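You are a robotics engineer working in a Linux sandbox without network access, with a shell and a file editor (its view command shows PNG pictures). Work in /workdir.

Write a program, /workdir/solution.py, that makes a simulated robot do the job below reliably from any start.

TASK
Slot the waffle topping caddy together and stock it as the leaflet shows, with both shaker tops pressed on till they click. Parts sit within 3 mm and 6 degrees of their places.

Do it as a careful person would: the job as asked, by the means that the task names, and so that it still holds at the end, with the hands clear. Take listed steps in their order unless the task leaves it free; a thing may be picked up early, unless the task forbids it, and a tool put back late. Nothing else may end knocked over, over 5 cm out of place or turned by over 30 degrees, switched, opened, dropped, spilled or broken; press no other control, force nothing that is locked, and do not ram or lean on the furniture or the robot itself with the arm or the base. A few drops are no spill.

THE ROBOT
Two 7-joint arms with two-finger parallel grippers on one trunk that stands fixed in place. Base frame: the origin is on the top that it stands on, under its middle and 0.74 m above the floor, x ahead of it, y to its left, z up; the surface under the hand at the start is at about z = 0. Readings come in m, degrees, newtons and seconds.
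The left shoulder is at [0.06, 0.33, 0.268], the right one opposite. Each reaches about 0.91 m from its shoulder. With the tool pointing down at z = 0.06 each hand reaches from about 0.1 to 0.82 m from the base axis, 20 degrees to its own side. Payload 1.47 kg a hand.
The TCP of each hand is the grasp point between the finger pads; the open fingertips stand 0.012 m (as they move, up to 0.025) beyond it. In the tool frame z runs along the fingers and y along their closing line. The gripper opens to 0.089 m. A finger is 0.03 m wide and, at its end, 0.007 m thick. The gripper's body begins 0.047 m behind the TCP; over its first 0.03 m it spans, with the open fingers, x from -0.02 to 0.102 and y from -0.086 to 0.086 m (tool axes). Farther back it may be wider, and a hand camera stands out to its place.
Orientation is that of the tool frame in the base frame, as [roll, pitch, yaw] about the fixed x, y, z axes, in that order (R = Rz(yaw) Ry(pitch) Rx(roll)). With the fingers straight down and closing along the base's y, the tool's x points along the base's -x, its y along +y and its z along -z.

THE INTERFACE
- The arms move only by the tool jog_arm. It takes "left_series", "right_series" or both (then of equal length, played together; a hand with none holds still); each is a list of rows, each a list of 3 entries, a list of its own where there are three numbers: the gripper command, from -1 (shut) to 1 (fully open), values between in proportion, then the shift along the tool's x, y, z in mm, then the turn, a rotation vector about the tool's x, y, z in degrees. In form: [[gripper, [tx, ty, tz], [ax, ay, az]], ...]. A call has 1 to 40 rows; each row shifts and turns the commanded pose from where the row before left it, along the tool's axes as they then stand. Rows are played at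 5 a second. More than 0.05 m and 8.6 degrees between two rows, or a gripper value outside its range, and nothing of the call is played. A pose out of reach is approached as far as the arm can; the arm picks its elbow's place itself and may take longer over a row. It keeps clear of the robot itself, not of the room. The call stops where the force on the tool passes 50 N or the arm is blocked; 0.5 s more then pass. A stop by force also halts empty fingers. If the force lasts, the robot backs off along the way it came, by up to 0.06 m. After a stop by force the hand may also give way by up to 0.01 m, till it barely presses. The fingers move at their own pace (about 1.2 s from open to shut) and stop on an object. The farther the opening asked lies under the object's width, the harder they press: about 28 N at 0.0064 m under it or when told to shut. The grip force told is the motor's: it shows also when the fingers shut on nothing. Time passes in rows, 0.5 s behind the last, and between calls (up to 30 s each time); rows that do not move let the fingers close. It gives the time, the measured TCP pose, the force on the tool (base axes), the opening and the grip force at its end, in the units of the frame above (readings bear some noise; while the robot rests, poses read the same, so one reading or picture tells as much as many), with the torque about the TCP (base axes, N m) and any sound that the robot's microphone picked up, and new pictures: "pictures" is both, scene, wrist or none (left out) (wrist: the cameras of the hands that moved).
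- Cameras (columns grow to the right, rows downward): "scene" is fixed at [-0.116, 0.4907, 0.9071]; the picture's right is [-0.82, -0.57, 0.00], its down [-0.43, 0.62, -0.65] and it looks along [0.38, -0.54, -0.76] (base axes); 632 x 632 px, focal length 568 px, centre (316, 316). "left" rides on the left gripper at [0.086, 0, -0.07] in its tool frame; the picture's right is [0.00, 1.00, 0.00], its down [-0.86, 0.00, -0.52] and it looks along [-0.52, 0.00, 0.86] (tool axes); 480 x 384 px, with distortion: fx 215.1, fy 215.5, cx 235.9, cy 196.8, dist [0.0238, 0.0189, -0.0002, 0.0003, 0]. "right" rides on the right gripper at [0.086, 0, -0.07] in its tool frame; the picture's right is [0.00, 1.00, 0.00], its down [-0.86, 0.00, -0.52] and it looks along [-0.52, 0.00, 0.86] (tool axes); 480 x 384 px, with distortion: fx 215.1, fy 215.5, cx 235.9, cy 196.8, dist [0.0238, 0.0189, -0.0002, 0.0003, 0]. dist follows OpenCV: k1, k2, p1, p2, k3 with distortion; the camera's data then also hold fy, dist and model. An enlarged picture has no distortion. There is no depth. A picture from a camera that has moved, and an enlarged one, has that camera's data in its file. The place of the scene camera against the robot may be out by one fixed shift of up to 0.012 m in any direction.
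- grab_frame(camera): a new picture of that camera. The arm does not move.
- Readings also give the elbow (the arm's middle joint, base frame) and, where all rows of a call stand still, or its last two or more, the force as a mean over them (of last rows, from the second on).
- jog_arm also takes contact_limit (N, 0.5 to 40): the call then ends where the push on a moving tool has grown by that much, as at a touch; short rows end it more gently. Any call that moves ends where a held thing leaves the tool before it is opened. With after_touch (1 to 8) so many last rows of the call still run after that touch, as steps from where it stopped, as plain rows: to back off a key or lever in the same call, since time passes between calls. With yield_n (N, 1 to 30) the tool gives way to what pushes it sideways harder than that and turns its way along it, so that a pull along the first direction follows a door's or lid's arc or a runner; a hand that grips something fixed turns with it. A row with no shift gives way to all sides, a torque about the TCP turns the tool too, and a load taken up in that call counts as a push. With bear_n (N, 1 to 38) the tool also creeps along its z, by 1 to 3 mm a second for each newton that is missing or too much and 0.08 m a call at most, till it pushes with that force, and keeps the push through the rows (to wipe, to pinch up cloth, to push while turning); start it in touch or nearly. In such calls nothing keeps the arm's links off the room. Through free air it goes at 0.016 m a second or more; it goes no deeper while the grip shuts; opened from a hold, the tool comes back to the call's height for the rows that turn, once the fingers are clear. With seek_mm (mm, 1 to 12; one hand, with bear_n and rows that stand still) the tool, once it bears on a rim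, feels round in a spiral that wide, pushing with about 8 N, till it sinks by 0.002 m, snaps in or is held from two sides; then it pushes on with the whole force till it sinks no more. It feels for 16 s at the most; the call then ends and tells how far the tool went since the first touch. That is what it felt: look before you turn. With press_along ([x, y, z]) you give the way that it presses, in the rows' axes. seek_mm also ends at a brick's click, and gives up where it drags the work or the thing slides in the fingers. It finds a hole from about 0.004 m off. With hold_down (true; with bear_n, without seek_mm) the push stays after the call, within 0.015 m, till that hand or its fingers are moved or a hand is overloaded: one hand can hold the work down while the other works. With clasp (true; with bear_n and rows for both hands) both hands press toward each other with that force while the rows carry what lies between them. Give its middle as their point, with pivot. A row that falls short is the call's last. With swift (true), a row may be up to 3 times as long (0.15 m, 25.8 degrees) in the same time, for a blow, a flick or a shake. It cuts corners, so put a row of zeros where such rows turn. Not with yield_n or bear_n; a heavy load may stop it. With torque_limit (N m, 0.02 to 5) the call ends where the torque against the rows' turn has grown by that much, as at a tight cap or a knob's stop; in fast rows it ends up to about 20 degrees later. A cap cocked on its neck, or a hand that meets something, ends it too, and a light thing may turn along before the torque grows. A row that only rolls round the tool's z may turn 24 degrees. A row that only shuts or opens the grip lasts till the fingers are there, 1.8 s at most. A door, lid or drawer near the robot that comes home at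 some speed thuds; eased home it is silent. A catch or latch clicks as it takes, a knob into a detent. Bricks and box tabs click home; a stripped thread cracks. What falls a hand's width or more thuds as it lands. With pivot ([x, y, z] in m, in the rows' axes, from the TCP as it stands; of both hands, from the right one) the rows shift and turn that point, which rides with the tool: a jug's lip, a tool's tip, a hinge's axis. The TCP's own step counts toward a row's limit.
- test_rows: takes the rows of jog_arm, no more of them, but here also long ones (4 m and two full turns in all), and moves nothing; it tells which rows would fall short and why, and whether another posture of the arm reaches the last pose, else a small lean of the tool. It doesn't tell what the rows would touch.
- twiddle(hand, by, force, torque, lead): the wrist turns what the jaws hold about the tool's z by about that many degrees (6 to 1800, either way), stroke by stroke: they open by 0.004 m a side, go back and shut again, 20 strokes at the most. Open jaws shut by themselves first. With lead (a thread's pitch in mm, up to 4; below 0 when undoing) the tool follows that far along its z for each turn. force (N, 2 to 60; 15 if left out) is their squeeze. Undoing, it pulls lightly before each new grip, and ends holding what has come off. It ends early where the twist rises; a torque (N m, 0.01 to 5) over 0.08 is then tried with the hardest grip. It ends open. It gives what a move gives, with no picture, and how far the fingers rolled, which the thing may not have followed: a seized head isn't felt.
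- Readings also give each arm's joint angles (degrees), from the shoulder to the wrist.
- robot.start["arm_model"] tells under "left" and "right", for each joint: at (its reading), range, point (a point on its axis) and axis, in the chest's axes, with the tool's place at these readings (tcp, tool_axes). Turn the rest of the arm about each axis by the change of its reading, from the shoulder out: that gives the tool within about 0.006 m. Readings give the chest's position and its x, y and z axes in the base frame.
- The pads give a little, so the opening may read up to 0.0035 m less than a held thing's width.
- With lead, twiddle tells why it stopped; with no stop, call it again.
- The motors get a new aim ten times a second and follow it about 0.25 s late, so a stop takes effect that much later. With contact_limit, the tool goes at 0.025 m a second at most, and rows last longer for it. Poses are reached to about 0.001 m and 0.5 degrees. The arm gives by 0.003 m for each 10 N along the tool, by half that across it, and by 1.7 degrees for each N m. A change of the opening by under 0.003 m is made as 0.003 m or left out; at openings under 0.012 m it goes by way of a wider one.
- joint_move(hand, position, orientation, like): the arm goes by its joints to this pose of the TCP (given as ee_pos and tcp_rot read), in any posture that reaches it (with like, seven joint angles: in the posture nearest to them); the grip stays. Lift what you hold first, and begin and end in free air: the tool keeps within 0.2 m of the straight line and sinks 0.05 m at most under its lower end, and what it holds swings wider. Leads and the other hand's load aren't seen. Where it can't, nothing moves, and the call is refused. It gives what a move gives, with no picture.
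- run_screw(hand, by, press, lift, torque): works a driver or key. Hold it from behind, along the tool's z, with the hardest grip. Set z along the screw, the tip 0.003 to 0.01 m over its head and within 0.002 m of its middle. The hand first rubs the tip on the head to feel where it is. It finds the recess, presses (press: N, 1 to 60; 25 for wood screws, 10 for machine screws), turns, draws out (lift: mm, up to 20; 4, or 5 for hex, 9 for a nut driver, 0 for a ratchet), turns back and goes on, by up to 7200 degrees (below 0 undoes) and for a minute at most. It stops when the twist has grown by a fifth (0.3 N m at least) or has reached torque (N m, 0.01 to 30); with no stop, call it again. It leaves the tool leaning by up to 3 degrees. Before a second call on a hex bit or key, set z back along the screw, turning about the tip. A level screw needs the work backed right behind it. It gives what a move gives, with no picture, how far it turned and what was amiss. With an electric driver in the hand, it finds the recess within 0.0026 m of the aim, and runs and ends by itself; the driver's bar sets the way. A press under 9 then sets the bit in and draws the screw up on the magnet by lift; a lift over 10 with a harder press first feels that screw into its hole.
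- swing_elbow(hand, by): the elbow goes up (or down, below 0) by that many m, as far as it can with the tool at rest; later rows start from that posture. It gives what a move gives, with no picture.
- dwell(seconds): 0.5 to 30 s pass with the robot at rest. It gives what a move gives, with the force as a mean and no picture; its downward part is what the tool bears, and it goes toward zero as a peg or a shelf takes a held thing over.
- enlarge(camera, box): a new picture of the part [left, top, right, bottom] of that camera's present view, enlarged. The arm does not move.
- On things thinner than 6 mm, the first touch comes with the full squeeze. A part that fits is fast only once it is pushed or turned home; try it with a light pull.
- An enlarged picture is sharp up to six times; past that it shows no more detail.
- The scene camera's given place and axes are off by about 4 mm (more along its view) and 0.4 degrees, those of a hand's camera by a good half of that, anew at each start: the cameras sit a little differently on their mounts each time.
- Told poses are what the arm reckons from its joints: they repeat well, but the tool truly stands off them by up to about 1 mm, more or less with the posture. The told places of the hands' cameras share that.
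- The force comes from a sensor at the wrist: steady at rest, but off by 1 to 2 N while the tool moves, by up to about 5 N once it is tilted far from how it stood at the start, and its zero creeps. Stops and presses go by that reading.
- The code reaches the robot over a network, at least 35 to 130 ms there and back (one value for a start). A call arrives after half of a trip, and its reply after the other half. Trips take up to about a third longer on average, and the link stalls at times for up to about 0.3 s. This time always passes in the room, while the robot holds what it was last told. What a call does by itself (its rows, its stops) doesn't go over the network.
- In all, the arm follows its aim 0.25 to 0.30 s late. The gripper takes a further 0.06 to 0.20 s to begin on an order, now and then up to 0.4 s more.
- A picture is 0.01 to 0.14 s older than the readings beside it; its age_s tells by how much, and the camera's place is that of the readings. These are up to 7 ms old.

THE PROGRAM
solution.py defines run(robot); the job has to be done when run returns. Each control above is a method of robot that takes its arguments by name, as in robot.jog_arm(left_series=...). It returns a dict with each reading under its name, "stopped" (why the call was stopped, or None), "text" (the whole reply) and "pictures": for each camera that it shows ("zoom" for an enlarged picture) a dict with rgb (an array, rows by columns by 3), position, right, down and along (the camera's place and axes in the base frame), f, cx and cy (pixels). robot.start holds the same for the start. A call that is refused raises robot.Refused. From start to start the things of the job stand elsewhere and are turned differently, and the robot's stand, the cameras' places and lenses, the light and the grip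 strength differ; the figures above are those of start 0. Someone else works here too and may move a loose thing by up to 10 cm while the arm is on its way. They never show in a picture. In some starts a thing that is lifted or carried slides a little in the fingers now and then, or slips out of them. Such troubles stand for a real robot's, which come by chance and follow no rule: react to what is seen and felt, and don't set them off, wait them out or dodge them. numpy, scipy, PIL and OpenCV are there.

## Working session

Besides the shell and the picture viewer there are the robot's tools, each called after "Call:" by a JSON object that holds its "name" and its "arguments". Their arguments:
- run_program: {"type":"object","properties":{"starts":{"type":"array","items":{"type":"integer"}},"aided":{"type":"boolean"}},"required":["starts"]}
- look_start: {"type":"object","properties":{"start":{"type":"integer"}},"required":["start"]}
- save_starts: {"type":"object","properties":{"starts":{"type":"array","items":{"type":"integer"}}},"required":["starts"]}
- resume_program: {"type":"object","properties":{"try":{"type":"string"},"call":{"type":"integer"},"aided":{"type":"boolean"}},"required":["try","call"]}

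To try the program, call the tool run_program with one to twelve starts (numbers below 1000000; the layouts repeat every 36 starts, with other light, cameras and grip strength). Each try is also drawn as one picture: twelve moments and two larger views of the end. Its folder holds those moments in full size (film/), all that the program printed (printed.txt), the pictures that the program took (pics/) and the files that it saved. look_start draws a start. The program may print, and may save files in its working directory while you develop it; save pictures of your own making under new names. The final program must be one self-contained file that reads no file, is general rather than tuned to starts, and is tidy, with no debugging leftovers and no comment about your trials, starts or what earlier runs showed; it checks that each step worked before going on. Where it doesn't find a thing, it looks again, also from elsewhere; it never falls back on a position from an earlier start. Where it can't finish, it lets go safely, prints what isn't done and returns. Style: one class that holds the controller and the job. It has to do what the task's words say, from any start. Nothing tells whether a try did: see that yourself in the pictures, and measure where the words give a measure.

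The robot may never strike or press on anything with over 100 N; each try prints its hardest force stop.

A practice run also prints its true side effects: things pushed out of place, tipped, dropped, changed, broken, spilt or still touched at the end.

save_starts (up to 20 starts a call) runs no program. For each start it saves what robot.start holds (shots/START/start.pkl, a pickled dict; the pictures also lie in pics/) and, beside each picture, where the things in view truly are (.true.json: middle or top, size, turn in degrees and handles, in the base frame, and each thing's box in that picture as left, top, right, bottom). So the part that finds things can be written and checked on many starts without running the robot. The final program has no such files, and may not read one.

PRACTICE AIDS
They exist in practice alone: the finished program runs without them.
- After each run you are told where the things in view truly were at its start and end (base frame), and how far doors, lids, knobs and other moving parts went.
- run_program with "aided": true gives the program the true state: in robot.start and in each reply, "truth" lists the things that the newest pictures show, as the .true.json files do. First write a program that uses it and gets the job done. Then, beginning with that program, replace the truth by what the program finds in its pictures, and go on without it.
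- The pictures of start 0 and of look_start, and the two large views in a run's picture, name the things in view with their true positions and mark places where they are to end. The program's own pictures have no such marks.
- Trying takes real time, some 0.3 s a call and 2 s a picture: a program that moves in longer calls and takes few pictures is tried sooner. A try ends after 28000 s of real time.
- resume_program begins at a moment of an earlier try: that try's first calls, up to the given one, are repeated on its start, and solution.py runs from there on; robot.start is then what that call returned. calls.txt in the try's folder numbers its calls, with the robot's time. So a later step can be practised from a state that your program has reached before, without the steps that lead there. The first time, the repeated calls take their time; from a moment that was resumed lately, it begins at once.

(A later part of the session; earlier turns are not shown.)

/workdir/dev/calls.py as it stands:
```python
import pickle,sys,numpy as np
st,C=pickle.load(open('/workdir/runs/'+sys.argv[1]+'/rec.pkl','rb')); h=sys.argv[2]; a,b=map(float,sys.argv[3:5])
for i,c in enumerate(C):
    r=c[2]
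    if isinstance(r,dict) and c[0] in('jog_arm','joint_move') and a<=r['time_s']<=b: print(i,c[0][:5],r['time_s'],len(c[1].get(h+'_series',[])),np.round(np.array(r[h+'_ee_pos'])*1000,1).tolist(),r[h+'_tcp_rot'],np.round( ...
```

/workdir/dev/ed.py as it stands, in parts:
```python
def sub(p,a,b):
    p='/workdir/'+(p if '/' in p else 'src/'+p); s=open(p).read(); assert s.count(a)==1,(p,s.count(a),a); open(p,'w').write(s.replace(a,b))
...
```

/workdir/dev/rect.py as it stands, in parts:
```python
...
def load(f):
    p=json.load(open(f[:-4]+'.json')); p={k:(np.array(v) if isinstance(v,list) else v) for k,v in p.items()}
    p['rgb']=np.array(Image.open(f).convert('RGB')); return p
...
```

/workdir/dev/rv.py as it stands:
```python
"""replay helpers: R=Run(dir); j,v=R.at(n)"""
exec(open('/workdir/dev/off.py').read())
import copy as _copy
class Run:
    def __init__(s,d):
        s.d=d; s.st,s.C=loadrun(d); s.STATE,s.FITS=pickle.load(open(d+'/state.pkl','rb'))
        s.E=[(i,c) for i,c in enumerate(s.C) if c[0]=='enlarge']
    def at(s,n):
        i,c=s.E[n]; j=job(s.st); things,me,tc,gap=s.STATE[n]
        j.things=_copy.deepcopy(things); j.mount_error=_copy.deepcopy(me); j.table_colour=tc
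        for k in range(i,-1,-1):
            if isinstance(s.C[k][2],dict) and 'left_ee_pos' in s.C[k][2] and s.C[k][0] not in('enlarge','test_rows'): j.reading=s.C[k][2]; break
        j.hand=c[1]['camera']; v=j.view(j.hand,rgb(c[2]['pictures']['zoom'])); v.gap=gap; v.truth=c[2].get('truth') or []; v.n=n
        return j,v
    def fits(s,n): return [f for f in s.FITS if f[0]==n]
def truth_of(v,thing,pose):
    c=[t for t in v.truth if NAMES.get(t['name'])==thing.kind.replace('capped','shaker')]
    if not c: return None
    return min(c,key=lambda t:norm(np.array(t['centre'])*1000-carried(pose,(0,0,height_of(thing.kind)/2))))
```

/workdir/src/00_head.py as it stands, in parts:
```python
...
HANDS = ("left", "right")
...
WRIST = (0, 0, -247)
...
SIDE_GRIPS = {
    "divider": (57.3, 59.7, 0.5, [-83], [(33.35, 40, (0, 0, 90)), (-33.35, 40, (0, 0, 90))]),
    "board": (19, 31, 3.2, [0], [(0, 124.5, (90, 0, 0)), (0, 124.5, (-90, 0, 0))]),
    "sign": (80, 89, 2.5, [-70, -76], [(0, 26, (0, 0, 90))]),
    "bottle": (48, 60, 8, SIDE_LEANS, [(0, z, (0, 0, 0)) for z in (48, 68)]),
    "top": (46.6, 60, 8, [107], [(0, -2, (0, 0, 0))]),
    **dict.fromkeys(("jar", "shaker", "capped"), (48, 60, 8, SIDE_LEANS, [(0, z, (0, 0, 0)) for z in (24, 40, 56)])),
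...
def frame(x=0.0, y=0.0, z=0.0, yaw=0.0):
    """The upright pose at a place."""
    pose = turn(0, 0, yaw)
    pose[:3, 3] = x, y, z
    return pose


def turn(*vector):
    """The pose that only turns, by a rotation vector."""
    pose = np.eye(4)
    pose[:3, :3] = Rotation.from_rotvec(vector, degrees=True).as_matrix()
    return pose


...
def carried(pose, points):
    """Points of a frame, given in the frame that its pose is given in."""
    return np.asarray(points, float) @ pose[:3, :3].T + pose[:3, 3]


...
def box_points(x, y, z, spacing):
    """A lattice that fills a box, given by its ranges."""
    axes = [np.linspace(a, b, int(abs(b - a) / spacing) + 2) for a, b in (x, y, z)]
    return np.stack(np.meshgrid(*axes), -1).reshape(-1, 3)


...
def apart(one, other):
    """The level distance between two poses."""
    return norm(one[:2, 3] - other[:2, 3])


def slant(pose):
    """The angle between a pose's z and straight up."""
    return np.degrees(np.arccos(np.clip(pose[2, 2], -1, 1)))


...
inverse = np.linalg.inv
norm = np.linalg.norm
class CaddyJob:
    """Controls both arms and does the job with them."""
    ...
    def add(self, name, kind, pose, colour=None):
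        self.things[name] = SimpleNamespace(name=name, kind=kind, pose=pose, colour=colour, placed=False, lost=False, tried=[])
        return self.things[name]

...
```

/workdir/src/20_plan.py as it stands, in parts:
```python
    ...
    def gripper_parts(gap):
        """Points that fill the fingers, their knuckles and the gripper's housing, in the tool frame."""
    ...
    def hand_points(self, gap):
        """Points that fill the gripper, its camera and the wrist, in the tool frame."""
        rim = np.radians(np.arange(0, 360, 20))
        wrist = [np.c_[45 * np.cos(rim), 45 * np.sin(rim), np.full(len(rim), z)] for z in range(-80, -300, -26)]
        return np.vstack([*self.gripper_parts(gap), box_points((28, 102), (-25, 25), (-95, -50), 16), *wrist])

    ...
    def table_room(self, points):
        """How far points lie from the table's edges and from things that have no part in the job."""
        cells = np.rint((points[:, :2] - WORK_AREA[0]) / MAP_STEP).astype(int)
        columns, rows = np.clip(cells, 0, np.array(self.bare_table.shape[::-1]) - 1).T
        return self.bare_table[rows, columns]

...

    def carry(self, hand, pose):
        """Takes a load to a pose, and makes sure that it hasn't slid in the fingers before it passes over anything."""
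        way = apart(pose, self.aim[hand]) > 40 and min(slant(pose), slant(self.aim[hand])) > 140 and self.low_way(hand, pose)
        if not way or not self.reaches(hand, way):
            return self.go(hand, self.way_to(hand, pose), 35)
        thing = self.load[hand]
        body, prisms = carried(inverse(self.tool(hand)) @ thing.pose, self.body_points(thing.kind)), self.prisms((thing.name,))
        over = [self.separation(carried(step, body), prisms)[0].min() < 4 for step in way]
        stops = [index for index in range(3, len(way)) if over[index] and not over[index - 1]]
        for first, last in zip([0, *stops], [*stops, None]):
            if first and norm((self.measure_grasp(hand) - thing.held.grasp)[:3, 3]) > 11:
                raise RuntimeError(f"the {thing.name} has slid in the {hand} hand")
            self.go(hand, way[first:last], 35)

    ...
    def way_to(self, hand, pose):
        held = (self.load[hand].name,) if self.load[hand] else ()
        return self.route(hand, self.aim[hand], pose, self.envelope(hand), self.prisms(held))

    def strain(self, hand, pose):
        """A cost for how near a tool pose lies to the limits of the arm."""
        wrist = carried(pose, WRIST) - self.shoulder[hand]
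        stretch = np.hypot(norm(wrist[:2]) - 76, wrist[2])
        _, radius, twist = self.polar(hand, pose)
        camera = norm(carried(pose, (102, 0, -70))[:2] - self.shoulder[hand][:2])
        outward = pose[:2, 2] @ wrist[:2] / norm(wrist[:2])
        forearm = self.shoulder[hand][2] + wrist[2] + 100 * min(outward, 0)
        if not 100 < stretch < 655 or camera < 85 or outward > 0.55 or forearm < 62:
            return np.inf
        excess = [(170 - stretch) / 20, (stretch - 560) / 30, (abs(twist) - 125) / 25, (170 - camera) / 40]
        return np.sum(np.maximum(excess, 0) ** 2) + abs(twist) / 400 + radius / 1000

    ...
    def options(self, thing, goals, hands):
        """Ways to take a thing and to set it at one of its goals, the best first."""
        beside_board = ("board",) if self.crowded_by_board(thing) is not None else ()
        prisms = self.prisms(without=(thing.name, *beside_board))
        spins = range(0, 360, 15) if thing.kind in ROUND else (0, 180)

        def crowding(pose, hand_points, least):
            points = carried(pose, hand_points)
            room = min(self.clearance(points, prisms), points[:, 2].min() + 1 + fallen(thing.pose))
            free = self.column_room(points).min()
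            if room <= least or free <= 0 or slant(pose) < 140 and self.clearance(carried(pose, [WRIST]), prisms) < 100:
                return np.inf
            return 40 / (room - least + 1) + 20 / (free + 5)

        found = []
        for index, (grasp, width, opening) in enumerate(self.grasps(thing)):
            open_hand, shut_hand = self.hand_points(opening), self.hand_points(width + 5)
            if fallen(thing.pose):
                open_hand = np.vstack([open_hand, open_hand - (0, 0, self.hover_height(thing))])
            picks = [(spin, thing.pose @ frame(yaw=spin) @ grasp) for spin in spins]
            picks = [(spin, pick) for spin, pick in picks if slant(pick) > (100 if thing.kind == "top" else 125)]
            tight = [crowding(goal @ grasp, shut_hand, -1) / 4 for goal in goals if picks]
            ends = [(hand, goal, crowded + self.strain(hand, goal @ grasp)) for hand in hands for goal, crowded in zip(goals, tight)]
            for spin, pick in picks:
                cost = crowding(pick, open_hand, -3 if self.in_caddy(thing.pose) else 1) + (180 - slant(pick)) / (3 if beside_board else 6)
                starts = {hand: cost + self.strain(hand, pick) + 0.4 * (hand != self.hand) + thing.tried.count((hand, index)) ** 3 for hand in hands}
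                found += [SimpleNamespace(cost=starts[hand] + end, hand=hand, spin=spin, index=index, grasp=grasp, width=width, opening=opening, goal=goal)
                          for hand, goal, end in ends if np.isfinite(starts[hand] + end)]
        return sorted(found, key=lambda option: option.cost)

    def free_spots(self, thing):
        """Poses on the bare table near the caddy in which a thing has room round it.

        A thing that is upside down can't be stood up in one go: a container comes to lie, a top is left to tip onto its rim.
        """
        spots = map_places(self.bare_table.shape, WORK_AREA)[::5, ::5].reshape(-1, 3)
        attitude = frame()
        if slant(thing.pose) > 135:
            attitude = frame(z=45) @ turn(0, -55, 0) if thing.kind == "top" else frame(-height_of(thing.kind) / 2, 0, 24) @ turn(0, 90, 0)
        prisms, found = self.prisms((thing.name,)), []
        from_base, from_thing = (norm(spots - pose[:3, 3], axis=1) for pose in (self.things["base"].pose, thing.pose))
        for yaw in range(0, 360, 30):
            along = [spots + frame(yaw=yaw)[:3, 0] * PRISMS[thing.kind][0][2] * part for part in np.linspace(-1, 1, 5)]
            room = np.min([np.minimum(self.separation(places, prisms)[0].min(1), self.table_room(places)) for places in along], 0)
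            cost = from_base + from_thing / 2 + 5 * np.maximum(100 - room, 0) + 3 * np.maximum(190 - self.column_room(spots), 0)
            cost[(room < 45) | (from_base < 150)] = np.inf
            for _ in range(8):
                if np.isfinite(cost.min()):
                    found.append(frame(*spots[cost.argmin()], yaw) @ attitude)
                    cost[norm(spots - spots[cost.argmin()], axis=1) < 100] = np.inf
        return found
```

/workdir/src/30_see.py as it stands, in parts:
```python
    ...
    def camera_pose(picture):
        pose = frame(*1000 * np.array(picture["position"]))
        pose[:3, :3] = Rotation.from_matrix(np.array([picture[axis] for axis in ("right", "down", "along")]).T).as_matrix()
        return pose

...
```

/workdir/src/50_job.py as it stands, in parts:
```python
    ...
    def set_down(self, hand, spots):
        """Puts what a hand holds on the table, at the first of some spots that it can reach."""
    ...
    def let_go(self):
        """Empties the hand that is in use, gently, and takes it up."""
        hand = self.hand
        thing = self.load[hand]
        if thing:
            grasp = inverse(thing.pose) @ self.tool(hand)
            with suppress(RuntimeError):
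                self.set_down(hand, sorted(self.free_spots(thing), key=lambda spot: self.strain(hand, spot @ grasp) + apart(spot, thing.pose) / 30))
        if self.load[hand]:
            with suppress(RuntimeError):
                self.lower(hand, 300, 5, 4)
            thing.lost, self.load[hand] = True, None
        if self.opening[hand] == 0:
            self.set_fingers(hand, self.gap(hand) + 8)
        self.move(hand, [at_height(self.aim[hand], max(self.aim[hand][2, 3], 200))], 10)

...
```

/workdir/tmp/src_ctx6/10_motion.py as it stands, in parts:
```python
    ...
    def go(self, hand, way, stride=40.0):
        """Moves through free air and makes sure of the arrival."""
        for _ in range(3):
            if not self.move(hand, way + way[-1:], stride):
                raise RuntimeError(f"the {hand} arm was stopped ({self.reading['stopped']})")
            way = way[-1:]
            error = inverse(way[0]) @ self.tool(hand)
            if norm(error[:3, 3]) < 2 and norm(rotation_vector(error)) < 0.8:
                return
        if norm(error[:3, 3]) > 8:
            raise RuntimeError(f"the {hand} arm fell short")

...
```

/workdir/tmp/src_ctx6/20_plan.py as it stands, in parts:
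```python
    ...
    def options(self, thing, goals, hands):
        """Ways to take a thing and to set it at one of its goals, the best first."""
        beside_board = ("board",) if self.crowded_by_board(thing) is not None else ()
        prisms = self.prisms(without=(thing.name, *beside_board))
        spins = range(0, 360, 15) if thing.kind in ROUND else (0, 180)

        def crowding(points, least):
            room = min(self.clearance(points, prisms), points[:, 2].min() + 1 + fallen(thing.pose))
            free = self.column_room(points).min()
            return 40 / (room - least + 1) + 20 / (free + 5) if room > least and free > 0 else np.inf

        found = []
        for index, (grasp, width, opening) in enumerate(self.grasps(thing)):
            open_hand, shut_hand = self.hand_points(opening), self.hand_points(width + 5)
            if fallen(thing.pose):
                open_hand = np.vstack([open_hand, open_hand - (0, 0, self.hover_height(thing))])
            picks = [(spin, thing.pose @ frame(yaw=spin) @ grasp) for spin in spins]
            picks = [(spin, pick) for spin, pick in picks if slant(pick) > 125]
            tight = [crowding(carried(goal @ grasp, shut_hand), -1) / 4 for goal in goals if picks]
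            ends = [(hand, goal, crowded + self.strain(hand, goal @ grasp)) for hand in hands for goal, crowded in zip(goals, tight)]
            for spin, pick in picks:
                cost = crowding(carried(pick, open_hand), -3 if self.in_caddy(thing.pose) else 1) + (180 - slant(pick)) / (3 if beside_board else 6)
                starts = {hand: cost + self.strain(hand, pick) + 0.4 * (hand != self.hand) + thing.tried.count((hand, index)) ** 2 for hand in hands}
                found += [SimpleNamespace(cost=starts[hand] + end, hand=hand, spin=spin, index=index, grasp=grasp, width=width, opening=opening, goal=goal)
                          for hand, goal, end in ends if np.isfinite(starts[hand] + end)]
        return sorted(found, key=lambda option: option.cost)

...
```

```bash
cd /workdir && python dev/calls.py 031_start43 left 955 990; echo; python dev/calls.py 031_start43 left 1025 1066; echo; python dev/calls.py 031_start43 left 1105 1136; echo; python dev/calls.py 031_start43 left 730 744
```

```text
677 jog_a 955.1 1 [362.7, 8.5, 370.4] [179.8, -0.2, 52.8] [44, -7, 3, 101, 0, 86, 99] [-0.1, 0.4, -0.3] 0.0599 
678 jog_a 958.2 12 [398.1, 3.7, 78.0] [-179.5, -17.7, 55.4] [45, 17, 6, 122, -25, 49, 124] [0.0, 0.3, -0.3] 0.0599 
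682 jog_a 961.5 2 [400.8, 6.7, 68.1] [-179.8, -18.2, 55.4] [45, 18, 6, 123, -26, 48, 125] [0.0, 0.4, -0.3] 0.0599 
683 jog_a 963.0 4 [401.9, 7.3, 64.1] [-179.7, -18.2, 55.4] [47, 18, 2, 123, -25, 47, 124] [0.0, 0.5, -0.5] 0.0599 
684 jog_a 964.4 4 [402.0, 6.8, 64.5] [179.8, -18.0, 56.1] [47, 18, 2, 123, -25, 47, 124] [0.2, 0.3, -0.5] 0.0599 
685 jog_a 965.8 4 [402.5, 6.9, 65.0] [-179.7, -18.2, 55.4] [47, 18, 2, 123, -25, 47, 124] [0.0, 0.4, -0.6] 0.0599 
686 jog_a 969.3 14 [406.9, 14.2, 39.1] [-179.7, -18.2, 55.4] [47, 21, 2, 124, -27, 43, 125] [0.1, 0.4, -0.3] 0.0599 
687 jog_a 971.2 1 [407.1, 13.8, 39.6] [-179.8, -18.2, 55.4] [47, 21, 2, 124, -27, 43, 125] [0.1, 0.4, -0.4] 0.0572 
688 jog_a 973.3 7 [400.0, 3.4, 78.4] [-179.8, -18.2, 55.4] [48, 17, 3, 122, -24, 49, 123] [0.0, 0.2, -0.8] 0.0572 
690 jog_a 980.8 35 [390.4, 220.6, 112.4] [-174.3, -83.8, -65.9] [78, -90, -123, 140, -168, -22, 47] [-0.5, -0.3, 0.7] 0.0572 ): the arm was blocked (hand on something outside); 
692 jog_a 984.2 13 [391.8, 221.6, 106.5] [-175.1, -83.0, -64.5] [80, -86, -128, 142, -153, -22, 29] [-0.5, -0.3, 0.8] 0.0572 ): the force on the tool passed its limit at 50 N (t
693 jog_a 985.4 40 [392.3, 220.6, 104.8] [-164.8, -83.1, -75.0] [80, -87, -129, 141, -154, -22, 28] [-0.4, -0.2, 0.8] 0.0572 : the arm was blocked (hand on something outside); t
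694 jog_a 986.7 1 [392.4, 220.5, 105.3] [-166.5, -83.3, -73.4] [80, -87, -129, 141, -153, -23, 28] [-0.5, -0.3, 1.0] 0.0651 
695 jog_a 989.3 10 [392.4, 221.1, 198.9] [-168.6, -83.2, -71.2] [76, -74, -114, 150, -142, -24, 34] [-0.5, -0.2, 1.1] 0.0651 

723 jog_a 1026.0 1 [420.8, 217.2, 370.7] [179.9, 0.0, -59.4] [19, -19, -1, 112, 0, 86, -42] [-0.1, 0.4, -0.3] 0.0591 
724 jog_a 1029.2 13 [472.5, 192.3, 64.3] [180.0, 6.7, -60.8] [19, 12, 1, 131, -7, 42, -35] [-0.1, 0.5, -0.6] 0.0591 
728 jog_a 1032.5 2 [472.2, 193.5, 53.6] [179.9, 7.2, -60.8] [19, 14, 1, 131, -7, 41, -35] [0.0, 0.3, -0.6] 0.0591 
729 jog_a 1034.0 4 [471.1, 194.7, 49.2] [179.9, 7.2, -60.8] [19, 14, 1, 131, -8, 40, -35] [-0.1, 0.3, -0.5] 0.0591 
730 jog_a 1035.4 4 [471.8, 193.8, 50.0] [180.0, 6.7, -60.8] [19, 14, 1, 131, -7, 40, -35] [-0.1, 0.3, -0.7] 0.0591 
731 jog_a 1036.8 4 [471.5, 194.8, 49.1] [179.9, 7.2, -60.4] [19, 14, 1, 131, -8, 41, -35] [0.0, 0.6, -0.5] 0.0591 
732 jog_a 1038.2 4 [471.9, 194.7, 49.5] [180.0, 6.7, -60.8] [19, 14, 1, 131, -7, 40, -35] [0.1, 0.4, -0.5] 0.0591 
733 jog_a 1039.7 4 [471.2, 194.4, 49.1] [-179.6, 7.4, -60.8] [19, 14, 1, 131, -8, 40, -34] [0.1, 0.7, -0.6] 0.0591 
734 jog_a 1043.0 13 [470.0, 196.5, 23.8] [179.9, 6.8, -60.9] [18, 17, 1, 132, -8, 36, -35] [-0.1, 0.6, -0.5] 0.0591 
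735 jog_a 1044.8 1 [469.9, 196.4, 24.0] [179.9, 6.8, -60.9] [18, 17, 1, 132, -8, 36, -35] [-0.3, 0.6, -0.2] 0.0572 
736 jog_a 1047.0 7 [472.1, 192.8, 64.2] [-180.0, 7.2, -60.4] [18, 12, 2, 130, -7, 43, -35] [0.0, 0.5, -0.9] 0.0572 
738 jog_a 1053.4 28 [449.6, 252.4, 61.4] [-172.4, -79.3, -68.0] [93, -50, -120, 148, 75, 39, -171] [1.3, -0.9, 25.1] 0.0572 
739 jog_a 1054.5 2 [449.2, 253.9, 60.4] [-174.8, -80.7, -65.7] [94, -50, -122, 148, 74, 41, -170] [3.3, -1.2, 40.4] 0.0572 
740 jog_a 1055.5 2 [449.0, 252.6, 61.6] [-172.6, -78.5, -67.9] [93, -49, -120, 149, 75, 39, -170] [-1.4, -1.8, 17.4] 0.0572 : the force on the tool passed its limit at 51 N (th
742 jog_a 1059.3 14 [450.2, 253.0, 60.9] [-173.3, -80.5, -67.1] [95, -49, -123, 148, 76, 42, -171] [1.8, -2.2, 34.4] 0.0572 
743 jog_a 1060.4 2 [449.5, 253.6, 59.3] [-174.5, -81.1, -66.2] [96, -49, -124, 147, 74, 43, -171] [5.2, -1.8, 45.6] 0.0572 
744 jog_a 1061.3 2 [449.9, 253.5, 61.0] [-172.2, -78.4, -68.6] [95, -47, -121, 148, 76, 41, -171] [-1.4, 0.2, 18.2] 0.0572 : the force on the tool passed its limit at 53 N (th
745 jog_a 1062.3 40 [449.9, 252.3, 60.0] [-170.3, -76.8, -70.5] [95, -47, -120, 149, 77, 39, -171] [-0.8, -1.5, 8.6] 0.0572 : the force on the tool changed by as much as was as
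746 jog_a 1065.2 1 [449.4, 251.4, 58.9] [-169.1, -75.4, -71.8] [95, -46, -119, 149, 77, 38, -171] [-0.5, -0.5, 2.8] 0.0651 

775 jog_a 1105.1 1 [429.8, 221.2, 370.2] [-180.0, 0.1, -52.1] [16, -17, 0, 111, 0, 86, -36] [-0.3, 0.4, -0.5] 0.0591 
776 jog_a 1108.3 13 [424.1, 163.1, 64.1] [-179.9, 6.8, -60.6] [20, 7, 6, 138, -7, 41, -29] [0.0, 0.5, -0.8] 0.0591 
780 jog_a 1111.7 2 [423.0, 166.0, 53.9] [-179.9, 6.8, -60.6] [20, 8, 6, 138, -8, 39, -29] [0.0, 0.3, -0.8] 0.0591 
781 jog_a 1113.1 4 [423.5, 165.3, 49.4] [-179.9, 6.8, -60.6] [20, 9, 6, 138, -8, 38, -28] [-0.1, 0.3, -0.8] 0.0591 
782 jog_a 1114.5 4 [423.4, 165.8, 49.4] [-180.0, 7.3, -60.1] [20, 9, 6, 138, -8, 39, -28] [-0.1, 0.3, -0.7] 0.0591 
783 jog_a 1117.8 13 [421.7, 168.8, 24.2] [-180.0, 7.3, -60.1] [20, 13, 6, 139, -9, 35, -27] [-0.1, 0.4, -0.6] 0.0591 
784 jog_a 1119.5 1 [421.7, 168.8, 24.3] [-180.0, 7.3, -60.1] [20, 13, 6, 139, -10, 35, -27] [0.0, 0.4, -0.5] 0.0572 
785 jog_a 1121.6 7 [424.4, 164.5, 64.4] [180.0, 7.2, -60.6] [20, 7, 6, 137, -7, 42, -29] [-0.2, 0.3, -0.8] 0.0572 
787 jog_a 1127.9 28 [389.9, 222.0, 55.3] [-180.0, -82.9, -60.1] [71, -78, -119, 162, 42, 15, -157] [-0.4, -0.4, 0.7] 0.0572 
788 jog_a 1131.0 40 [389.6, 221.7, 46.0] [-179.2, -82.0, -60.9] [72, -78, -120, 161, 41, 14, -158] [-0.9, -0.2, 2.6] 0.0572 ): the force on the tool changed by as much as was a
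789 jog_a 1132.4 1 [389.7, 221.9, 47.2] [-179.2, -82.4, -60.8] [72, -78, -120, 161, 41, 14, -158] [-0.9, -0.7, 4.3] 0.0591 
790 jog_a 1134.6 8 [389.1, 222.6, 86.7] [-179.0, -83.2, -61.1] [67, -75, -113, 165, 42, 15, -153] [-0.4, -0.2, 0.7] 0.0591 
791 jog_a 1135.6 2 [390.0, 221.7, 87.7] [-179.4, -82.7, -60.7] [67, -75, -112, 166, 43, 15, -152] [-0.6, -0.3, 0.7] 0.0591 

546 jog_a 733.9 20 [384.9, 117.8, 34.4] [-179.6, -72.9, -83.3] [120, -46, -124, 148, 78, 37, -171] [-0.4, -0.4, 0.6] 0.0605 
550 jog_a 737.2 2 [386.2, 105.7, 34.3] [-179.7, -72.8, -83.6] [122, -47, -123, 148, 80, 35, -172] [-0.4, -0.6, 0.7] 0.0605 
551 jog_a 738.6 4 [386.4, 105.4, 30.2] [-179.8, -72.9, -83.0] [122, -48, -123, 148, 80, 34, -173] [-0.4, -0.5, 0.8] 0.0605 
552 jog_a 740.8 13 [387.8, 96.0, 28.1] [-179.3, -72.5, -83.6] [124, -50, -122, 147, 82, 32, -174] [-0.4, -0.6, 0.8] 0.0605 : the force on the tool changed by as much as was as
553 jog_a 741.8 2 [385.5, 104.7, 29.5] [-179.9, -73.2, -83.0] [122, -49, -123, 148, 80, 34, -173] [-0.2, -0.3, 0.4] 0.0605 
```

```bash
cd /workdir && python - <<'E'
import pickle,numpy as np
st,C=pickle.load(open('runs/031_start43/rec.pkl','rb'))
T={}
for i,c in enumerate(C):
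    if i>760: break
    if isinstance(c[2],dict):
        for t in c[2].get('truth') or []: T[t['name'],tuple(np.round(np.array(t['centre'][:2])*50))]=(i,np.round(np.array(t['centre'])*1000).tolist(),t.get('size'))
for k,v in T.items():
    if v[0]>600: print(k[0],v)
for i in (690,738,739,745,788): print(i,C[i][2]['left_moment'],C[i][2]['left_contact_force'],C[i][2]['left_elbow'])
E
ls runs/031_start43 runs/031_start43/film
```

```text
cross divider (636, [166.0, 65.0, 50.0], [0.124, 0.006, 0.046])
cross divider (760, [217.0, 80.0, 28.0], [0.124, 0.006, 0.046])
handle board (687, [271.0, 96.0, 72.0], [0.196, 0.008, 0.134])
toppings sign (760, [155.0, -224.0, 22.0], [0.08, 0.017, 0.044])
cinnamon shaker (760, [420.0, -304.0, 43.0], [0.048, 0.048, 0.086])
strawberry sauce bottle (760, [409.0, -104.0, 65.0], [0.048, 0.048, 0.13])
caramel sauce bottle (760, [341.0, -425.0, 65.0], [0.048, 0.048, 0.13])
sprinkles jar (760, [334.0, -593.0, 44.0], [0.048, 0.048, 0.087])
blueberry jar (760, [224.0, -356.0, 44.0], [0.048, 0.048, 0.087])
shaker top (760, [145.0, -425.0, 9.0], [0.047, 0.047, 0.017])
caddy base (759, [291.0, -141.0, 24.0], [0.206, 0.134, 0.048])
divider rest (759, [217.0, 80.0, 11.0], [0.16, 0.154, 0.021])
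leaflet (689, [620.0, -354.0, 133.0], [0.42, 0.193, 0.265])
scrap tray (760, [385.0, 425.0, 15.0], [0.15, 0.15, 0.03])
cereal stirrer (760, [399.0, 600.0, 10.0], [0.068, 0.078, 0.02])
thumb nut (751, [215.0, 462.0, 8.0], [0.033, 0.033, 0.016])
shaker top (760, [391.0, 66.0, 9.0], [0.047, 0.047, 0.017])
sugar shaker (611, [281.0, -298.0, 24.0], [0.048, 0.048, 0.086])
sugar shaker (613, [279.0, -284.0, 77.0], [0.048, 0.048, 0.086])
sugar shaker (760, [231.0, -520.0, 43.0], [0.048, 0.048, 0.086])
cross divider (638, [385.0, 33.0, 19.0], [0.124, 0.006, 0.046])
cross divider (687, [374.0, 25.0, 11.0], [0.124, 0.006, 0.046])
cross divider (689, [367.0, 15.0, 50.0], [0.124, 0.006, 0.046])
handle board (760, [269.0, 95.0, 72.0], [0.196, 0.008, 0.134])
cross divider (745, [430.0, 220.0, 37.0], [0.124, 0.006, 0.046])
cross divider (760, [441.0, 201.0, 3.0], [0.124, 0.006, 0.046])
690 [0.12, 0.05, 0.09] [-0.5, -0.3, 0.7] [0.041, 0.6257, 0.24]
738 [2.39, 0.8, -0.01] [1.3, -0.9, 25.1] [0.119, 0.5678, 0.437]
739 [3.79, 1.24, -0.19] [3.3, -1.2, 40.4] [0.121, 0.5701, 0.434]
745 [0.87, 0.31, 0.14] [-0.8, -1.5, 8.6] [0.1251, 0.5561, 0.45]
788 [0.36, 0.19, 0.15] [-0.9, -0.2, 2.6] [0.012, 0.622, 0.3019]
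runs/031_start43:
calls.txt
ex.pkl
film
film.png
log.txt
pics
printed.txt
rec.pkl
solution.py
state.pkl

runs/031_start43/film:
00_0s.png
01_44s.png
02_81s.png
03_137s.png
04_196s.png
05_278s.png
06_390s.png
07_538s.png
08_705s.png
09_873s.png
10_1023s.png
11_1144s.png
```

```bash
cd /workdir && cat dev/t19.py; python - <<'E'
import pickle,glob,json,numpy as np
N={}
for f in glob.glob('runs/0[123]*/rec.pkl'):
    st,C=pickle.load(open(f,'rb'))
    for c in C[:80]:
        if isinstance(c[2],dict):
            for t in c[2].get('truth') or []: N.setdefault(t['name'],set()).add((round(t['centre'][0],2),round(t['centre'][1],2),t['size'][2]))
for k,v in N.items():
    v=np.array(list(v)); print(k,len(v),v.min(0),v.max(0))
E
```

```text
exec(open('/workdir/dev/rv.py').read())
import re,time
out=[]
for d in sorted(glob.glob('/workdir/runs/023*')+glob.glob('/workdir/runs/030*')):
    try: R=Run(d)
    except Exception as e: continue
    seen=set()
    for l in open(d+'/log.txt'):
        m=re.search(r'#(\d+) . held (.*) q\d',l)
        if not m or int(m[1]) in seen: continue
        n=int(m[1]); seen.add(n); j,v=R.at(n); th=j.things[m[2]]
        if fallen(th.pose): continue
        t=truth_of(v,th,th.pose); row=[]
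        for sag,slide,pitch in ((0,6,2),(0,12,12),(16,10,16)):
            t0=time.time(); g=posed(th,shifted(th.pose,z=-sag))
            p,q=j.refine([v],g,(slide,1,slide+2,0,pitch,.5*(th.kind not in ROUND)),th.pose@frame(z=GRIPS[th.kind][2]))
            e=middle_of(th.kind,p)-np.array(t['centre'])*1000 if t else np.zeros(3)
            row.append((q,norm(e),slant(p),time.time()-t0))
        out.append((d[-7:],n,th.kind,t and t['tilt'],t and (np.array(t['centre'])*1000-middle_of(th.kind,th.pose))[2],np.array(row)))
pickle.dump(out,open('/workdir/tmp/t19.pkl','wb'))
for k in GRIPS:
    A=np.array([o[-1] for o in out if o[2]==k])
    if len(A): print(k,len(A),'q0 pct',np.percentile(A[:,0,0],[2,10,50]),'ratio max',np.sort((A[:,1:,0].max(1)/(A[:,0,0]+1e-6)))[-4:],'t',A[:,:,3].mean(0))
for o in out:
    A=o[-1]
    if A[1:,0].max()>1.1*A[0,0] or A[0,1]>4 or abs(o[4] or 0)>6: print(o[:4],round(o[4] or 0,1),A[:,:3].round(2).tolist())
cross divider 85 [ 0.15  -0.45   0.046] [0.47  0.48  0.046]
handle board 32 [ 0.26  -0.2    0.134] [0.52  0.5   0.134]
toppings sign 32 [ 0.02  -0.46   0.044] [0.61  0.4   0.044]
sugar shaker 31 [ 0.08  -0.74   0.086] [0.53  0.11  0.086]
cinnamon shaker 32 [ 0.13  -0.51   0.086] [0.5   0.26  0.086]
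strawberry sauce bottle 32 [ 0.05 -0.69  0.13] [ 0.5  -0.01  0.13]
caramel sauce bottle 32 [ 0.09 -0.71  0.13] [0.5  0.16 0.13]
sprinkles jar 32 [ 0.07  -0.85   0.087] [0.48  0.01  0.087]
blueberry jar 32 [ 0.08  -0.67   0.087] [0.5   0.18  0.087]
shaker top 64 [-0.01  -0.69   0.017] [0.51  0.23  0.017]
scrap tray 29 [0.3  0.16 0.03] [0.46 0.76 0.03]
divider rest 32 [ 0.2   -0.17   0.021] [0.47  0.48  0.021]
cereal hopper 3 [0.38 0.67 0.11] [0.4  0.77 0.11]
cereal stirrer 6 [0.38 0.34 0.02] [0.45 0.79 0.02]
cracked portion wheel 4 [0.57  0.41  0.052] [0.6   0.67  0.052]
thumb nut 16 [0.14  0.19  0.016] [0.3   0.81  0.016]
caddy base 31 [ 0.26  -0.41   0.048] [0.32  0.2   0.048]
leaflet 32 [ 0.54  -0.67   0.265] [0.68  0.91  0.265]
portion wheel 11 [0.18  0.38  0.052] [0.36  0.88  0.052]
baffle plate 3 [0.2  0.67 0.02] [0.23 0.77 0.02]
```

```bash
cd /workdir && cat > tmp/q.py <<'E'
exec(open('/workdir/dev/t20.py').read().split("if __name__")[0])
for f in sorted(glob.glob('runs/0[2-9]*/rec.pkl')):
    st,C=pickle.load(open(f,'rb')); prev=None
    for i,c in enumerate(C):
        r=c[2]
        if not isinstance(r,dict) or c[0]!='jog_arm': continue
        h='left' if 'left_series' in c[1] else 'right'
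        p=frame(*1000*np.array(r[h+'_ee_pos'])); p[:3,:3]=Rotation.from_euler('xyz',r[h+'_tcp_rot'],degrees=True).as_matrix()
        if slant(p)<115 and 'changed by' in (r['stopped'] or ''):
            F=np.array(r[h+'_contact_force'])-prev[h+'_contact_force']; M=np.array(r[h+'_moment'])-prev[h+'_moment']
            arm=np.cross(F,M)/(F@F+1e-9)*1000@p[:3,:3]
            print(f[5:16],i,p[:3,3].round(1),round(slant(p),1),'rmax77 %.1f'%(carried(p,(0,0,-77))[2]/p[2,0]),F.round(1),arm.round(),r[h+'_finger_gap'])
        prev=r
E
python tmp/q.py
```

```text
026_start74 244 [ 202.  -118.9  124.1] 89.9 rmax77 -71027.1 [0.  0.2 1.6] [ 58.   1. -27.] 0.02
026_start74 446 [250.8 -14.7  47.6] 95.2 rmax77 54.8 [-0.3 -0.2  0.5] [ -36.   26. -103.] 0.048
026_start74 951 [484.5 289.2  32.6] 104.1 rmax77 53.0 [0.1 0.7 0.5] [ 28. -19. -45.] 0.08
030_start73 736 [ 208.2 -540.2   30.6] 114.8 rmax77 69.3 [-0.1 -0.5  0.7] [ -2. -13. -21.] 0.0465
030_start75 275 [ 318.7 -419.2  124.2] 89.7 rmax77 -4460250887943099392.0 [0.  0.3 0.9] [-58.  47. 128.] 0.02
030_start75 663 [438.8 139.5  31.5] 105.2 rmax77 53.6 [-0.2  0.1  1.3] [ -46.   14. -103.] 0.0455
030_start75 756 [ 269.5 -123.4   32.3] 105.3 rmax77 54.6 [-0.2 -0.1  2.6] [-31.   0. -99.] 0.0463
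030_start75 818 [ 310.3 -223.3   32.4] 105.2 rmax77 54.5 [-0.8 -0.1  2.7] [-28.   8. -97.] 0.0468
030_start75 873 [439.1 139.3  31.1] 105.5 rmax77 53.6 [0.9 0.2 1.8] [ -7.   6. -86.] 0.0463
030_start76 417 [583.4 270.6  59.4] 104.9 rmax77 82.0 [0.5 0.3 2.3] [ -3. -16.   5.] 0.048
030_start76 845 [ 318.6 -340.4   31.7] 105.2 rmax77 53.8 [-0.3 -0.4  0.1] [ -23.   48. -115.] 0.0461
030_start76 901 [ 317.6 -340.9   31.3] 105.4 rmax77 53.7 [-0.4  0.2  0.3] [-53. -25. -37.] 0.0464
030_start76 1067 [ 338.4 -339.6   32.2] 104.9 rmax77 53.8 [0.3 0.  0.7] [ -15.  -21. -159.] 0.0464
030_start78 243 [ 289.  -593.    44.3] 97.2 rmax77 54.4 [-0.2  0.5  2. ] [-26. -15. -95.] 0.0572
031_start40 228 [457.3  11.8  49. ] 105.0 rmax77 71.4 [ 0.2 -0.5  1.3] [-2. -8. 97.] 0.0473
031_start40 294 [571.3 382.2  47.8] 97.4 rmax77 58.2 [-0.2 -0.2  1. ] [  -8.    4. -116.] 0.0571
031_start41 216 [ 403.8 -391.6   42.8] 105.1 rmax77 65.1 [0.2 0.  1.9] [  6. -12.  20.] 0.0473
031_start43 196 [393.   97.3  28.4] 107.2 rmax77 53.6 [-0.4 -0.1  0.7] [-23.  24. -83.] 0.0605
031_start43 237 [385.3  96.   28.5] 107.2 rmax77 53.7 [0.3 0.2 1.2] [-40. -12. -81.] 0.0605
031_start43 276 [384.8  97.1  28.5] 107.0 rmax77 53.3 [0.1 0.  0. ] [0. 0. 0.] 0.0605
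031_start43 316 [386.7  95.5  28. ] 107.3 rmax77 53.3 [0.2 0.4 2.4] [-42. -19. -82.] 0.0605
031_start43 356 [385.4  96.9  28.4] 107.1 rmax77 53.4 [-0.4 -0.3  0.8] [-18.  34. -94.] 0.0605
031_start43 395 [386.2  97.5  28.5] 107.1 rmax77 53.5 [-0.2  0.   0.2] [-54.  11. -91.] 0.0605
031_start43 434 [386.3  98.8  28.5] 107.1 rmax77 53.5 [-1.  -0.9  1.5] [  4.  13. -77.] 0.0605
031_start43 474 [387.   95.1  28. ] 107.3 rmax77 53.3 [-0.2 -0.7  1.4] [  9. -11. -49.] 0.0605
031_start43 513 [387.8  96.9  28.1] 107.4 rmax77 53.6 [ 0.1 -1.   1.7] [ 13.  23. -57.] 0.0605
031_start43 552 [387.8  96.   28.1] 107.5 rmax77 53.7 [ 0.  -0.1  0. ] [ -3.  99. -12.] 0.0605
031_start43 615 [ 217.1 -520.    44.6] 105.0 rmax77 66.8 [ 0.2 -0.1  2.1] [ -5.  15. -28.] 0.0475
031_start43 745 [449.9 252.3  60. ] 103.0 rmax77 79.4 [ 0.6 -1.7 -9.6] [-43. -13. -98.] 0.0572
031_start43 788 [389.6 221.7  46. ] 98.0 rmax77 57.3 [-0.5  0.2  1.9] [ -48.  -10. -133.] 0.0572
031_start44 263 [556.9 407.5  57. ] 94.8 rmax77 63.7 [0.4 0.  1.9] [ 1.  6. -8.] 0.0479
```

```bash
cd /workdir && cat > tmp/q.py <<'E'
exec(open('/workdir/dev/t20.py').read().split("if __name__")[0])
st=pickle.load(open(sorted(glob.glob('shots/*/start.pkl'))[0],'rb'))
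P=st['pictures']['scene']; cam=CaddyJob.camera_pose(P); out=[]
for h in HANDS:
    p=frame(*1000*np.array(st[h+'_ee_pos'])); p[:3,:3]=Rotation.from_euler('xyz',st[h+'_tcp_rot'],degrees=True).as_matrix()
    px=lambda X:(lambda s:P['f']*s[...,:2]/s[...,2:]+(P['cx'],P['cy']))(carried(inverse(cam)@p,X))
    c=px((0,0,-110)); R=110 if h=='left' else 80; k=500/(2*R)
    im=cv2.warpAffine(P['rgb'],np.array([[k,0,250-k*c[0]],[0,k,250-k*c[1]]]),(500,500),flags=cv2.INTER_CUBIC)
    a=np.radians(np.arange(0,360,10))
    for r,z,col in ((56,-83,(255,0,0)),(45,-160,(0,255,0))):
        for q in px(np.c_[r*np.cos(a),r*np.sin(a),0*a+z]): cv2.circle(im,tuple(np.rint(250+k*(q-c)).astype(int).tolist()),1,col,-1)
    out.append(im)
cv2.imwrite('tmp/a.png',np.hstack(out)[...,::-1])
E
python tmp/q.py
```

```text
(no output)
```

View /workdir/tmp/a.png

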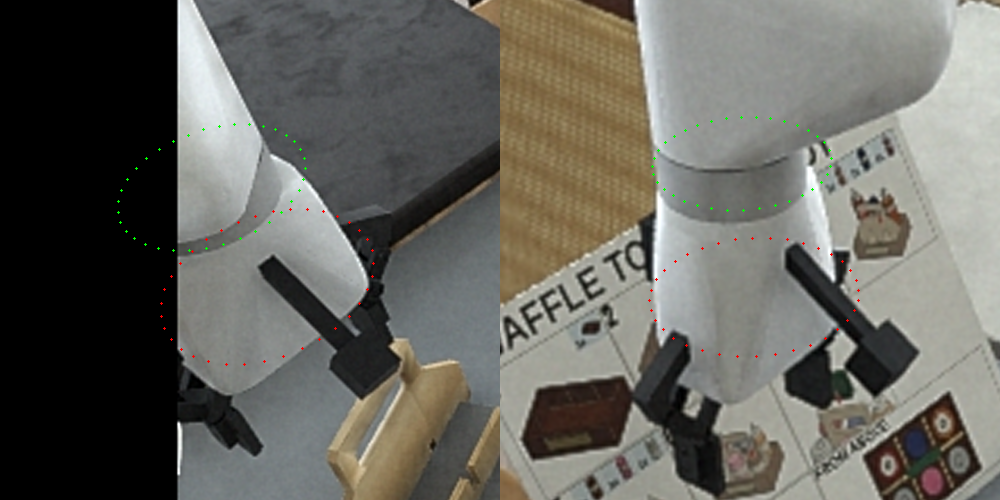

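```bash
cd /workdir && cp -r src tmp/src_ctx7 && cat > tmp/e.py <<'E'
exec(open('/workdir/dev/ed.py').read())
sub('20_plan.py','''        """Points that fill the gripper, its camera and the wrist, in the tool frame."""''','''        """Points that fill the gripper, its camera, the hump on its back and the wrist, in the tool frame."""''')
sub('20_plan.py','''        return np.vstack([*self.gripper_parts(gap), box_points((28, 102), (-25, 25), (-95, -50), 16), *wrist])''',
'''        camera, hump = box_points((28, 102), (-25, 25), (-95, -50), 16), box_points((-57, -45), (-20, 20), (-130, -83), 25)
        return np.vstack([*self.gripper_parts(gap), camera, hump, *wrist])''')
sub('20_plan.py','''        """A cost for how near a tool pose lies to the limits of the arm."""
''','''        """A cost for how near a tool pose lies to the limits of the arm; a tool that lies low needs bare table under it."""
        if slant(pose) < 130 and self.table_room(np.linspace(pose[:3, 3], carried(pose, WRIST), 10)).min() < 60:
            return np.inf
''')
sub('20_plan.py','''            return self.go(hand, self.way_to(hand, pose), 35)
''','''            return self.hoist(hand, pose)
''')
sub('20_plan.py','''    def carry(self, hand, pose):''','''    def hoist(self, hand, pose):
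        """Takes a load to a pose over all that stands between; a tool that will lie low comes down with the elbow raised."""
        way = self.way_to(hand, pose)
        if slant(pose) >= 130:
            return self.go(hand, way, 35)
        self.go(hand, way[:-1], 35)
        with suppress(self.robot.Refused):
            self.reading = self.robot.swing_elbow(hand=hand, by=0.3)
        self.go(hand, way[-1:], 12)

    def carry(self, hand, pose):''')
sub('20_plan.py','''slant(pick) > (100 if thing.kind == "top" else 125)]''','''slant(pick) > 125]''')
sub('20_plan.py','''frame(z=45) @ turn(0, -55, 0)''','''frame(z=50) @ turn(0, 55, 0)''')
sub('00_head.py','''[107], [(0, -2''','''[-140], [(0, -2''')
sub('00_head.py','''[(33.35, 40, (0, 0, 90)), (-33.35, 40, (0, 0, 90))]''','''[(33.35, 43.5, (0, 0, 90)), (-33.35, 43.5, (0, 0, 90))]''')
sub('00_head.py','''[-70, -76]''','''[-71]''')
sub('10_motion.py','''                return
        if norm(error[:3, 3]) > 8:''','''                return
            if norm(self.reading[hand + "_contact_force"]) > 14:
                raise RuntimeError(f"the {hand} hand has met something")
        if norm(error[:3, 3]) > 8:''')
sub('50_job.py','''                self.set_down(hand, sorted(self.free_spots(thing), key=lambda spot: self.strain(hand, spot @ grasp) + apart(spot, thing.pose) / 30))''',
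'''                spots = [spot for spot in self.free_spots(thing) if np.isfinite(self.strain(hand, spot @ grasp))]
                self.set_down(hand, sorted(spots, key=lambda spot: self.strain(hand, spot @ grasp) + apart(spot, thing.pose) / 30))''')
E
python tmp/e.py && sed -i "s/c\[0\] in('jog_arm','joint_move')/c[0] in('jog_arm','joint_move','swing_elbow')/" dev/calls.py && python dev/build.py x_rec.py x_aid.py x5.py x9.py; cat dev/rv.py; cat dev/x_aid.py | head -20
```

```text
1861 lines
"""replay helpers: R=Run(dir); j,v=R.at(n)"""
exec(open('/workdir/dev/off.py').read())
import copy as _copy
class Run:
    def __init__(s,d):
        s.d=d; s.st,s.C=loadrun(d); s.STATE,s.FITS=pickle.load(open(d+'/state.pkl','rb'))
        s.E=[(i,c) for i,c in enumerate(s.C) if c[0]=='enlarge']
    def at(s,n):
        i,c=s.E[n]; j=job(s.st); things,me,tc,gap=s.STATE[n]
        j.things=_copy.deepcopy(things); j.mount_error=_copy.deepcopy(me); j.table_colour=tc
        for k in range(i,-1,-1):
            if isinstance(s.C[k][2],dict) and 'left_ee_pos' in s.C[k][2] and s.C[k][0] not in('enlarge','test_rows'): j.reading=s.C[k][2]; break
        j.hand=c[1]['camera']; v=j.view(j.hand,rgb(c[2]['pictures']['zoom'])); v.gap=gap; v.truth=c[2].get('truth') or []; v.n=n
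        return j,v
    def fits(s,n): return [f for f in s.FITS if f[0]==n]
def truth_of(v,thing,pose):
    c=[t for t in v.truth if NAMES.get(t['name'])==thing.kind.replace('capped','shaker')]
    if not c: return None
    return min(c,key=lambda t:norm(np.array(t['centre'])*1000-carried(pose,(0,0,height_of(thing.kind)/2))))
NAMES={'cross divider':'divider','handle board':'board','toppings sign':'sign','shaker top':'top','caddy base':'base','divider rest':'rest','leaflet':'leaflet',
 'sugar shaker':'shaker','cinnamon shaker':'shaker','strawberry sauce bottle':'bottle','caramel sauce bottle':'bottle','sprinkles jar':'jar','blueberry jar':'jar'}
def tpose(t): return frame(t['centre'][0]*1000,t['centre'][1]*1000,t['foot_top_z'][0]*1000,t['yaw'])
```

```bash
cd /workdir && cat dev/off.py; grep -l layouts.pkl dev/*.py; cat dev/awk.py | head -40
```

```text
"""offline helpers"""
import sys; sys.path.insert(0,"/workdir/dev")
import sys,os,glob,pickle,subprocess,numpy as np,cv2,types
from PIL import Image
np.set_printoptions(precision=2,suppress=True,linewidth=200)
src=''.join(open(f).read() for f in sorted(glob.glob('/workdir/src/*.py')))
exec(compile(src,'/workdir/tmp/built.py','exec'),globals()); open('/workdir/tmp/built.py','w').write(src)
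exec(open('/workdir/dev/x_aid.py').read(),globals())
COL={'base':'brown','divider':'wood','board':'wood','sign':'green','cinnamon':'brown','strawberry':'red','caramel':'orange','sprinkles':'pink','blueberry':'blue'}
def loadrun(d):
    st,C=pickle.load(open(d+'/rec.pkl','rb'))
    F=sorted(glob.glob(d+'/pics/*.png'),key=lambda f:int(f.split('/')[-1].split('_')[0]))
    for h in st['pictures']: st['pictures'][h]['rgb']=np.array(Image.open(f'{d}/pics/000_{h}.png').convert('RGB'))
    F=[f for f in F if not f.split('/')[-1].startswith('000')]; k=0
    for c in C:
        if isinstance(c[2],dict) and c[2].get('pictures'):
            for p in c[2]['pictures'].values():
                if k<len(F): p['file']=F[k]
                k+=1
    return st,C
def rgb(p):
    p=dict(p); p['rgb']=np.array(Image.open(p['file']).convert('RGB')); return p
def job(st,cls=None):
    return (cls or CaddyJob)(types.SimpleNamespace(start=st))
def draw(j,v,thing,pose,tag='',lowest=0):
    im=v.rgb.astype(np.uint8).copy(); m=thing.kind!='top' and j.measure(v,thing,pose,1.5)
    if thing.kind=='top':
        a=np.arange(0,6.28,.1); cv2.polylines(im,[j.pixels(v,carried(inverse(j.camera(v))@pose,np.c_[9.1*np.cos(a),9.1*np.sin(a),0*a+17])).round().astype(np.int32)],True,(0,255,0))
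    if m:
        sup=(m.strength*np.exp(-(m.offset/max(.4*m.scale,.9))**2/2)).max(1)
        for p,s in zip(m.at,sup): cv2.circle(im,(int(round(p[0])),int(round(p[1]))),1,(0,255,0) if s>.4 else (255,255,0) if s>.15 else (255,0,255),-1)
    cv2.putText(im,tag,(4,14),0,.5,(255,255,0),1); return im
def sheet(ims,cols,out='/workdir/tmp/a.png',scale=1):
    ims=list(ims)
    while len(ims)%cols: ims.append(ims[0]*0)
    im=np.vstack([np.hstack(ims[i:i+cols]) for i in range(0,len(ims),cols)])
    if scale!=1: im=cv2.resize(im,None,fx=scale,fy=scale,interpolation=cv2.INTER_AREA)
    Image.fromarray(im).save(out)
dev/mkl.py
dev/t12.py
dev/t8.py
dev/t9.py
import sys; sys.path.insert(0,'dev')
from lay import truth
from rect import *
import pickle
names=['toppings sign','sugar shaker','cinnamon shaker','strawberry sauce bottle','caramel sauce bottle','sprinkles jar','blueberry jar','shaker top','cross divider','handle board']
tiles=[]
for s in range(36):
    T=truth(s); out=[]
    L=[t for t in T if t['name'] in names]
    miss=[n for n in names if sum(t['name']==n for t in L)<(2 if n in('shaker top','cross divider') else 1)]
    for t in L:
        c=np.array(t['centre'][:2]); dr=np.linalg.norm(c-[.06,-.33]); dl=np.linalg.norm(c-[.06,.33]); dp=np.linalg.norm(c)
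        if min(dr,dl)<.2 or dp<.15 or min(dl,dr)>.65: out.append(f"{t['name'][:8]}({c[0]:.2f},{c[1]:.2f}) R{dr:.2f} L{dl:.2f} P{dp:.2f}")
    C=[np.array(t['centre'][:2]) for t in L if t['size'][0]<.05]
    md=min(np.linalg.norm(a-b) for i,a in enumerate(C) for b in C[:i])
    print(s,f'md{md:.3f}','MISS'+str(miss) if miss else '',{t['foot_top_z'][0] for t in L},{t['tilt'] for t in L},'; '.join(out))
    d=pickle.load(open(f'shots/{s}/start.pkl','rb'))
    lf=[t for t in T if t['name']=='leaflet']
    if lf:
        lf=lf[0]; a=ax(lf['yaw']); n=ax(lf['yaw']+90); up=n*0.585+np.array([0,0,.811])
        o=np.array([*lf['centre'][:2],0])-n*.0965
        im=rect(d['pictures']['scene'],o,a,up,(-210,210),(0,325),s=.72,grid=1000)
        cv2.putText(im,str(s),(5,25),0,.8,(255,0,0),2); tiles.append(im)
stack([tiles[i:i+6] for i in range(0,len(tiles),6)],'tmp/a.png')
print({tuple(t['size'])+(t['name'],) for s in range(36) for t in truth(s)})
```

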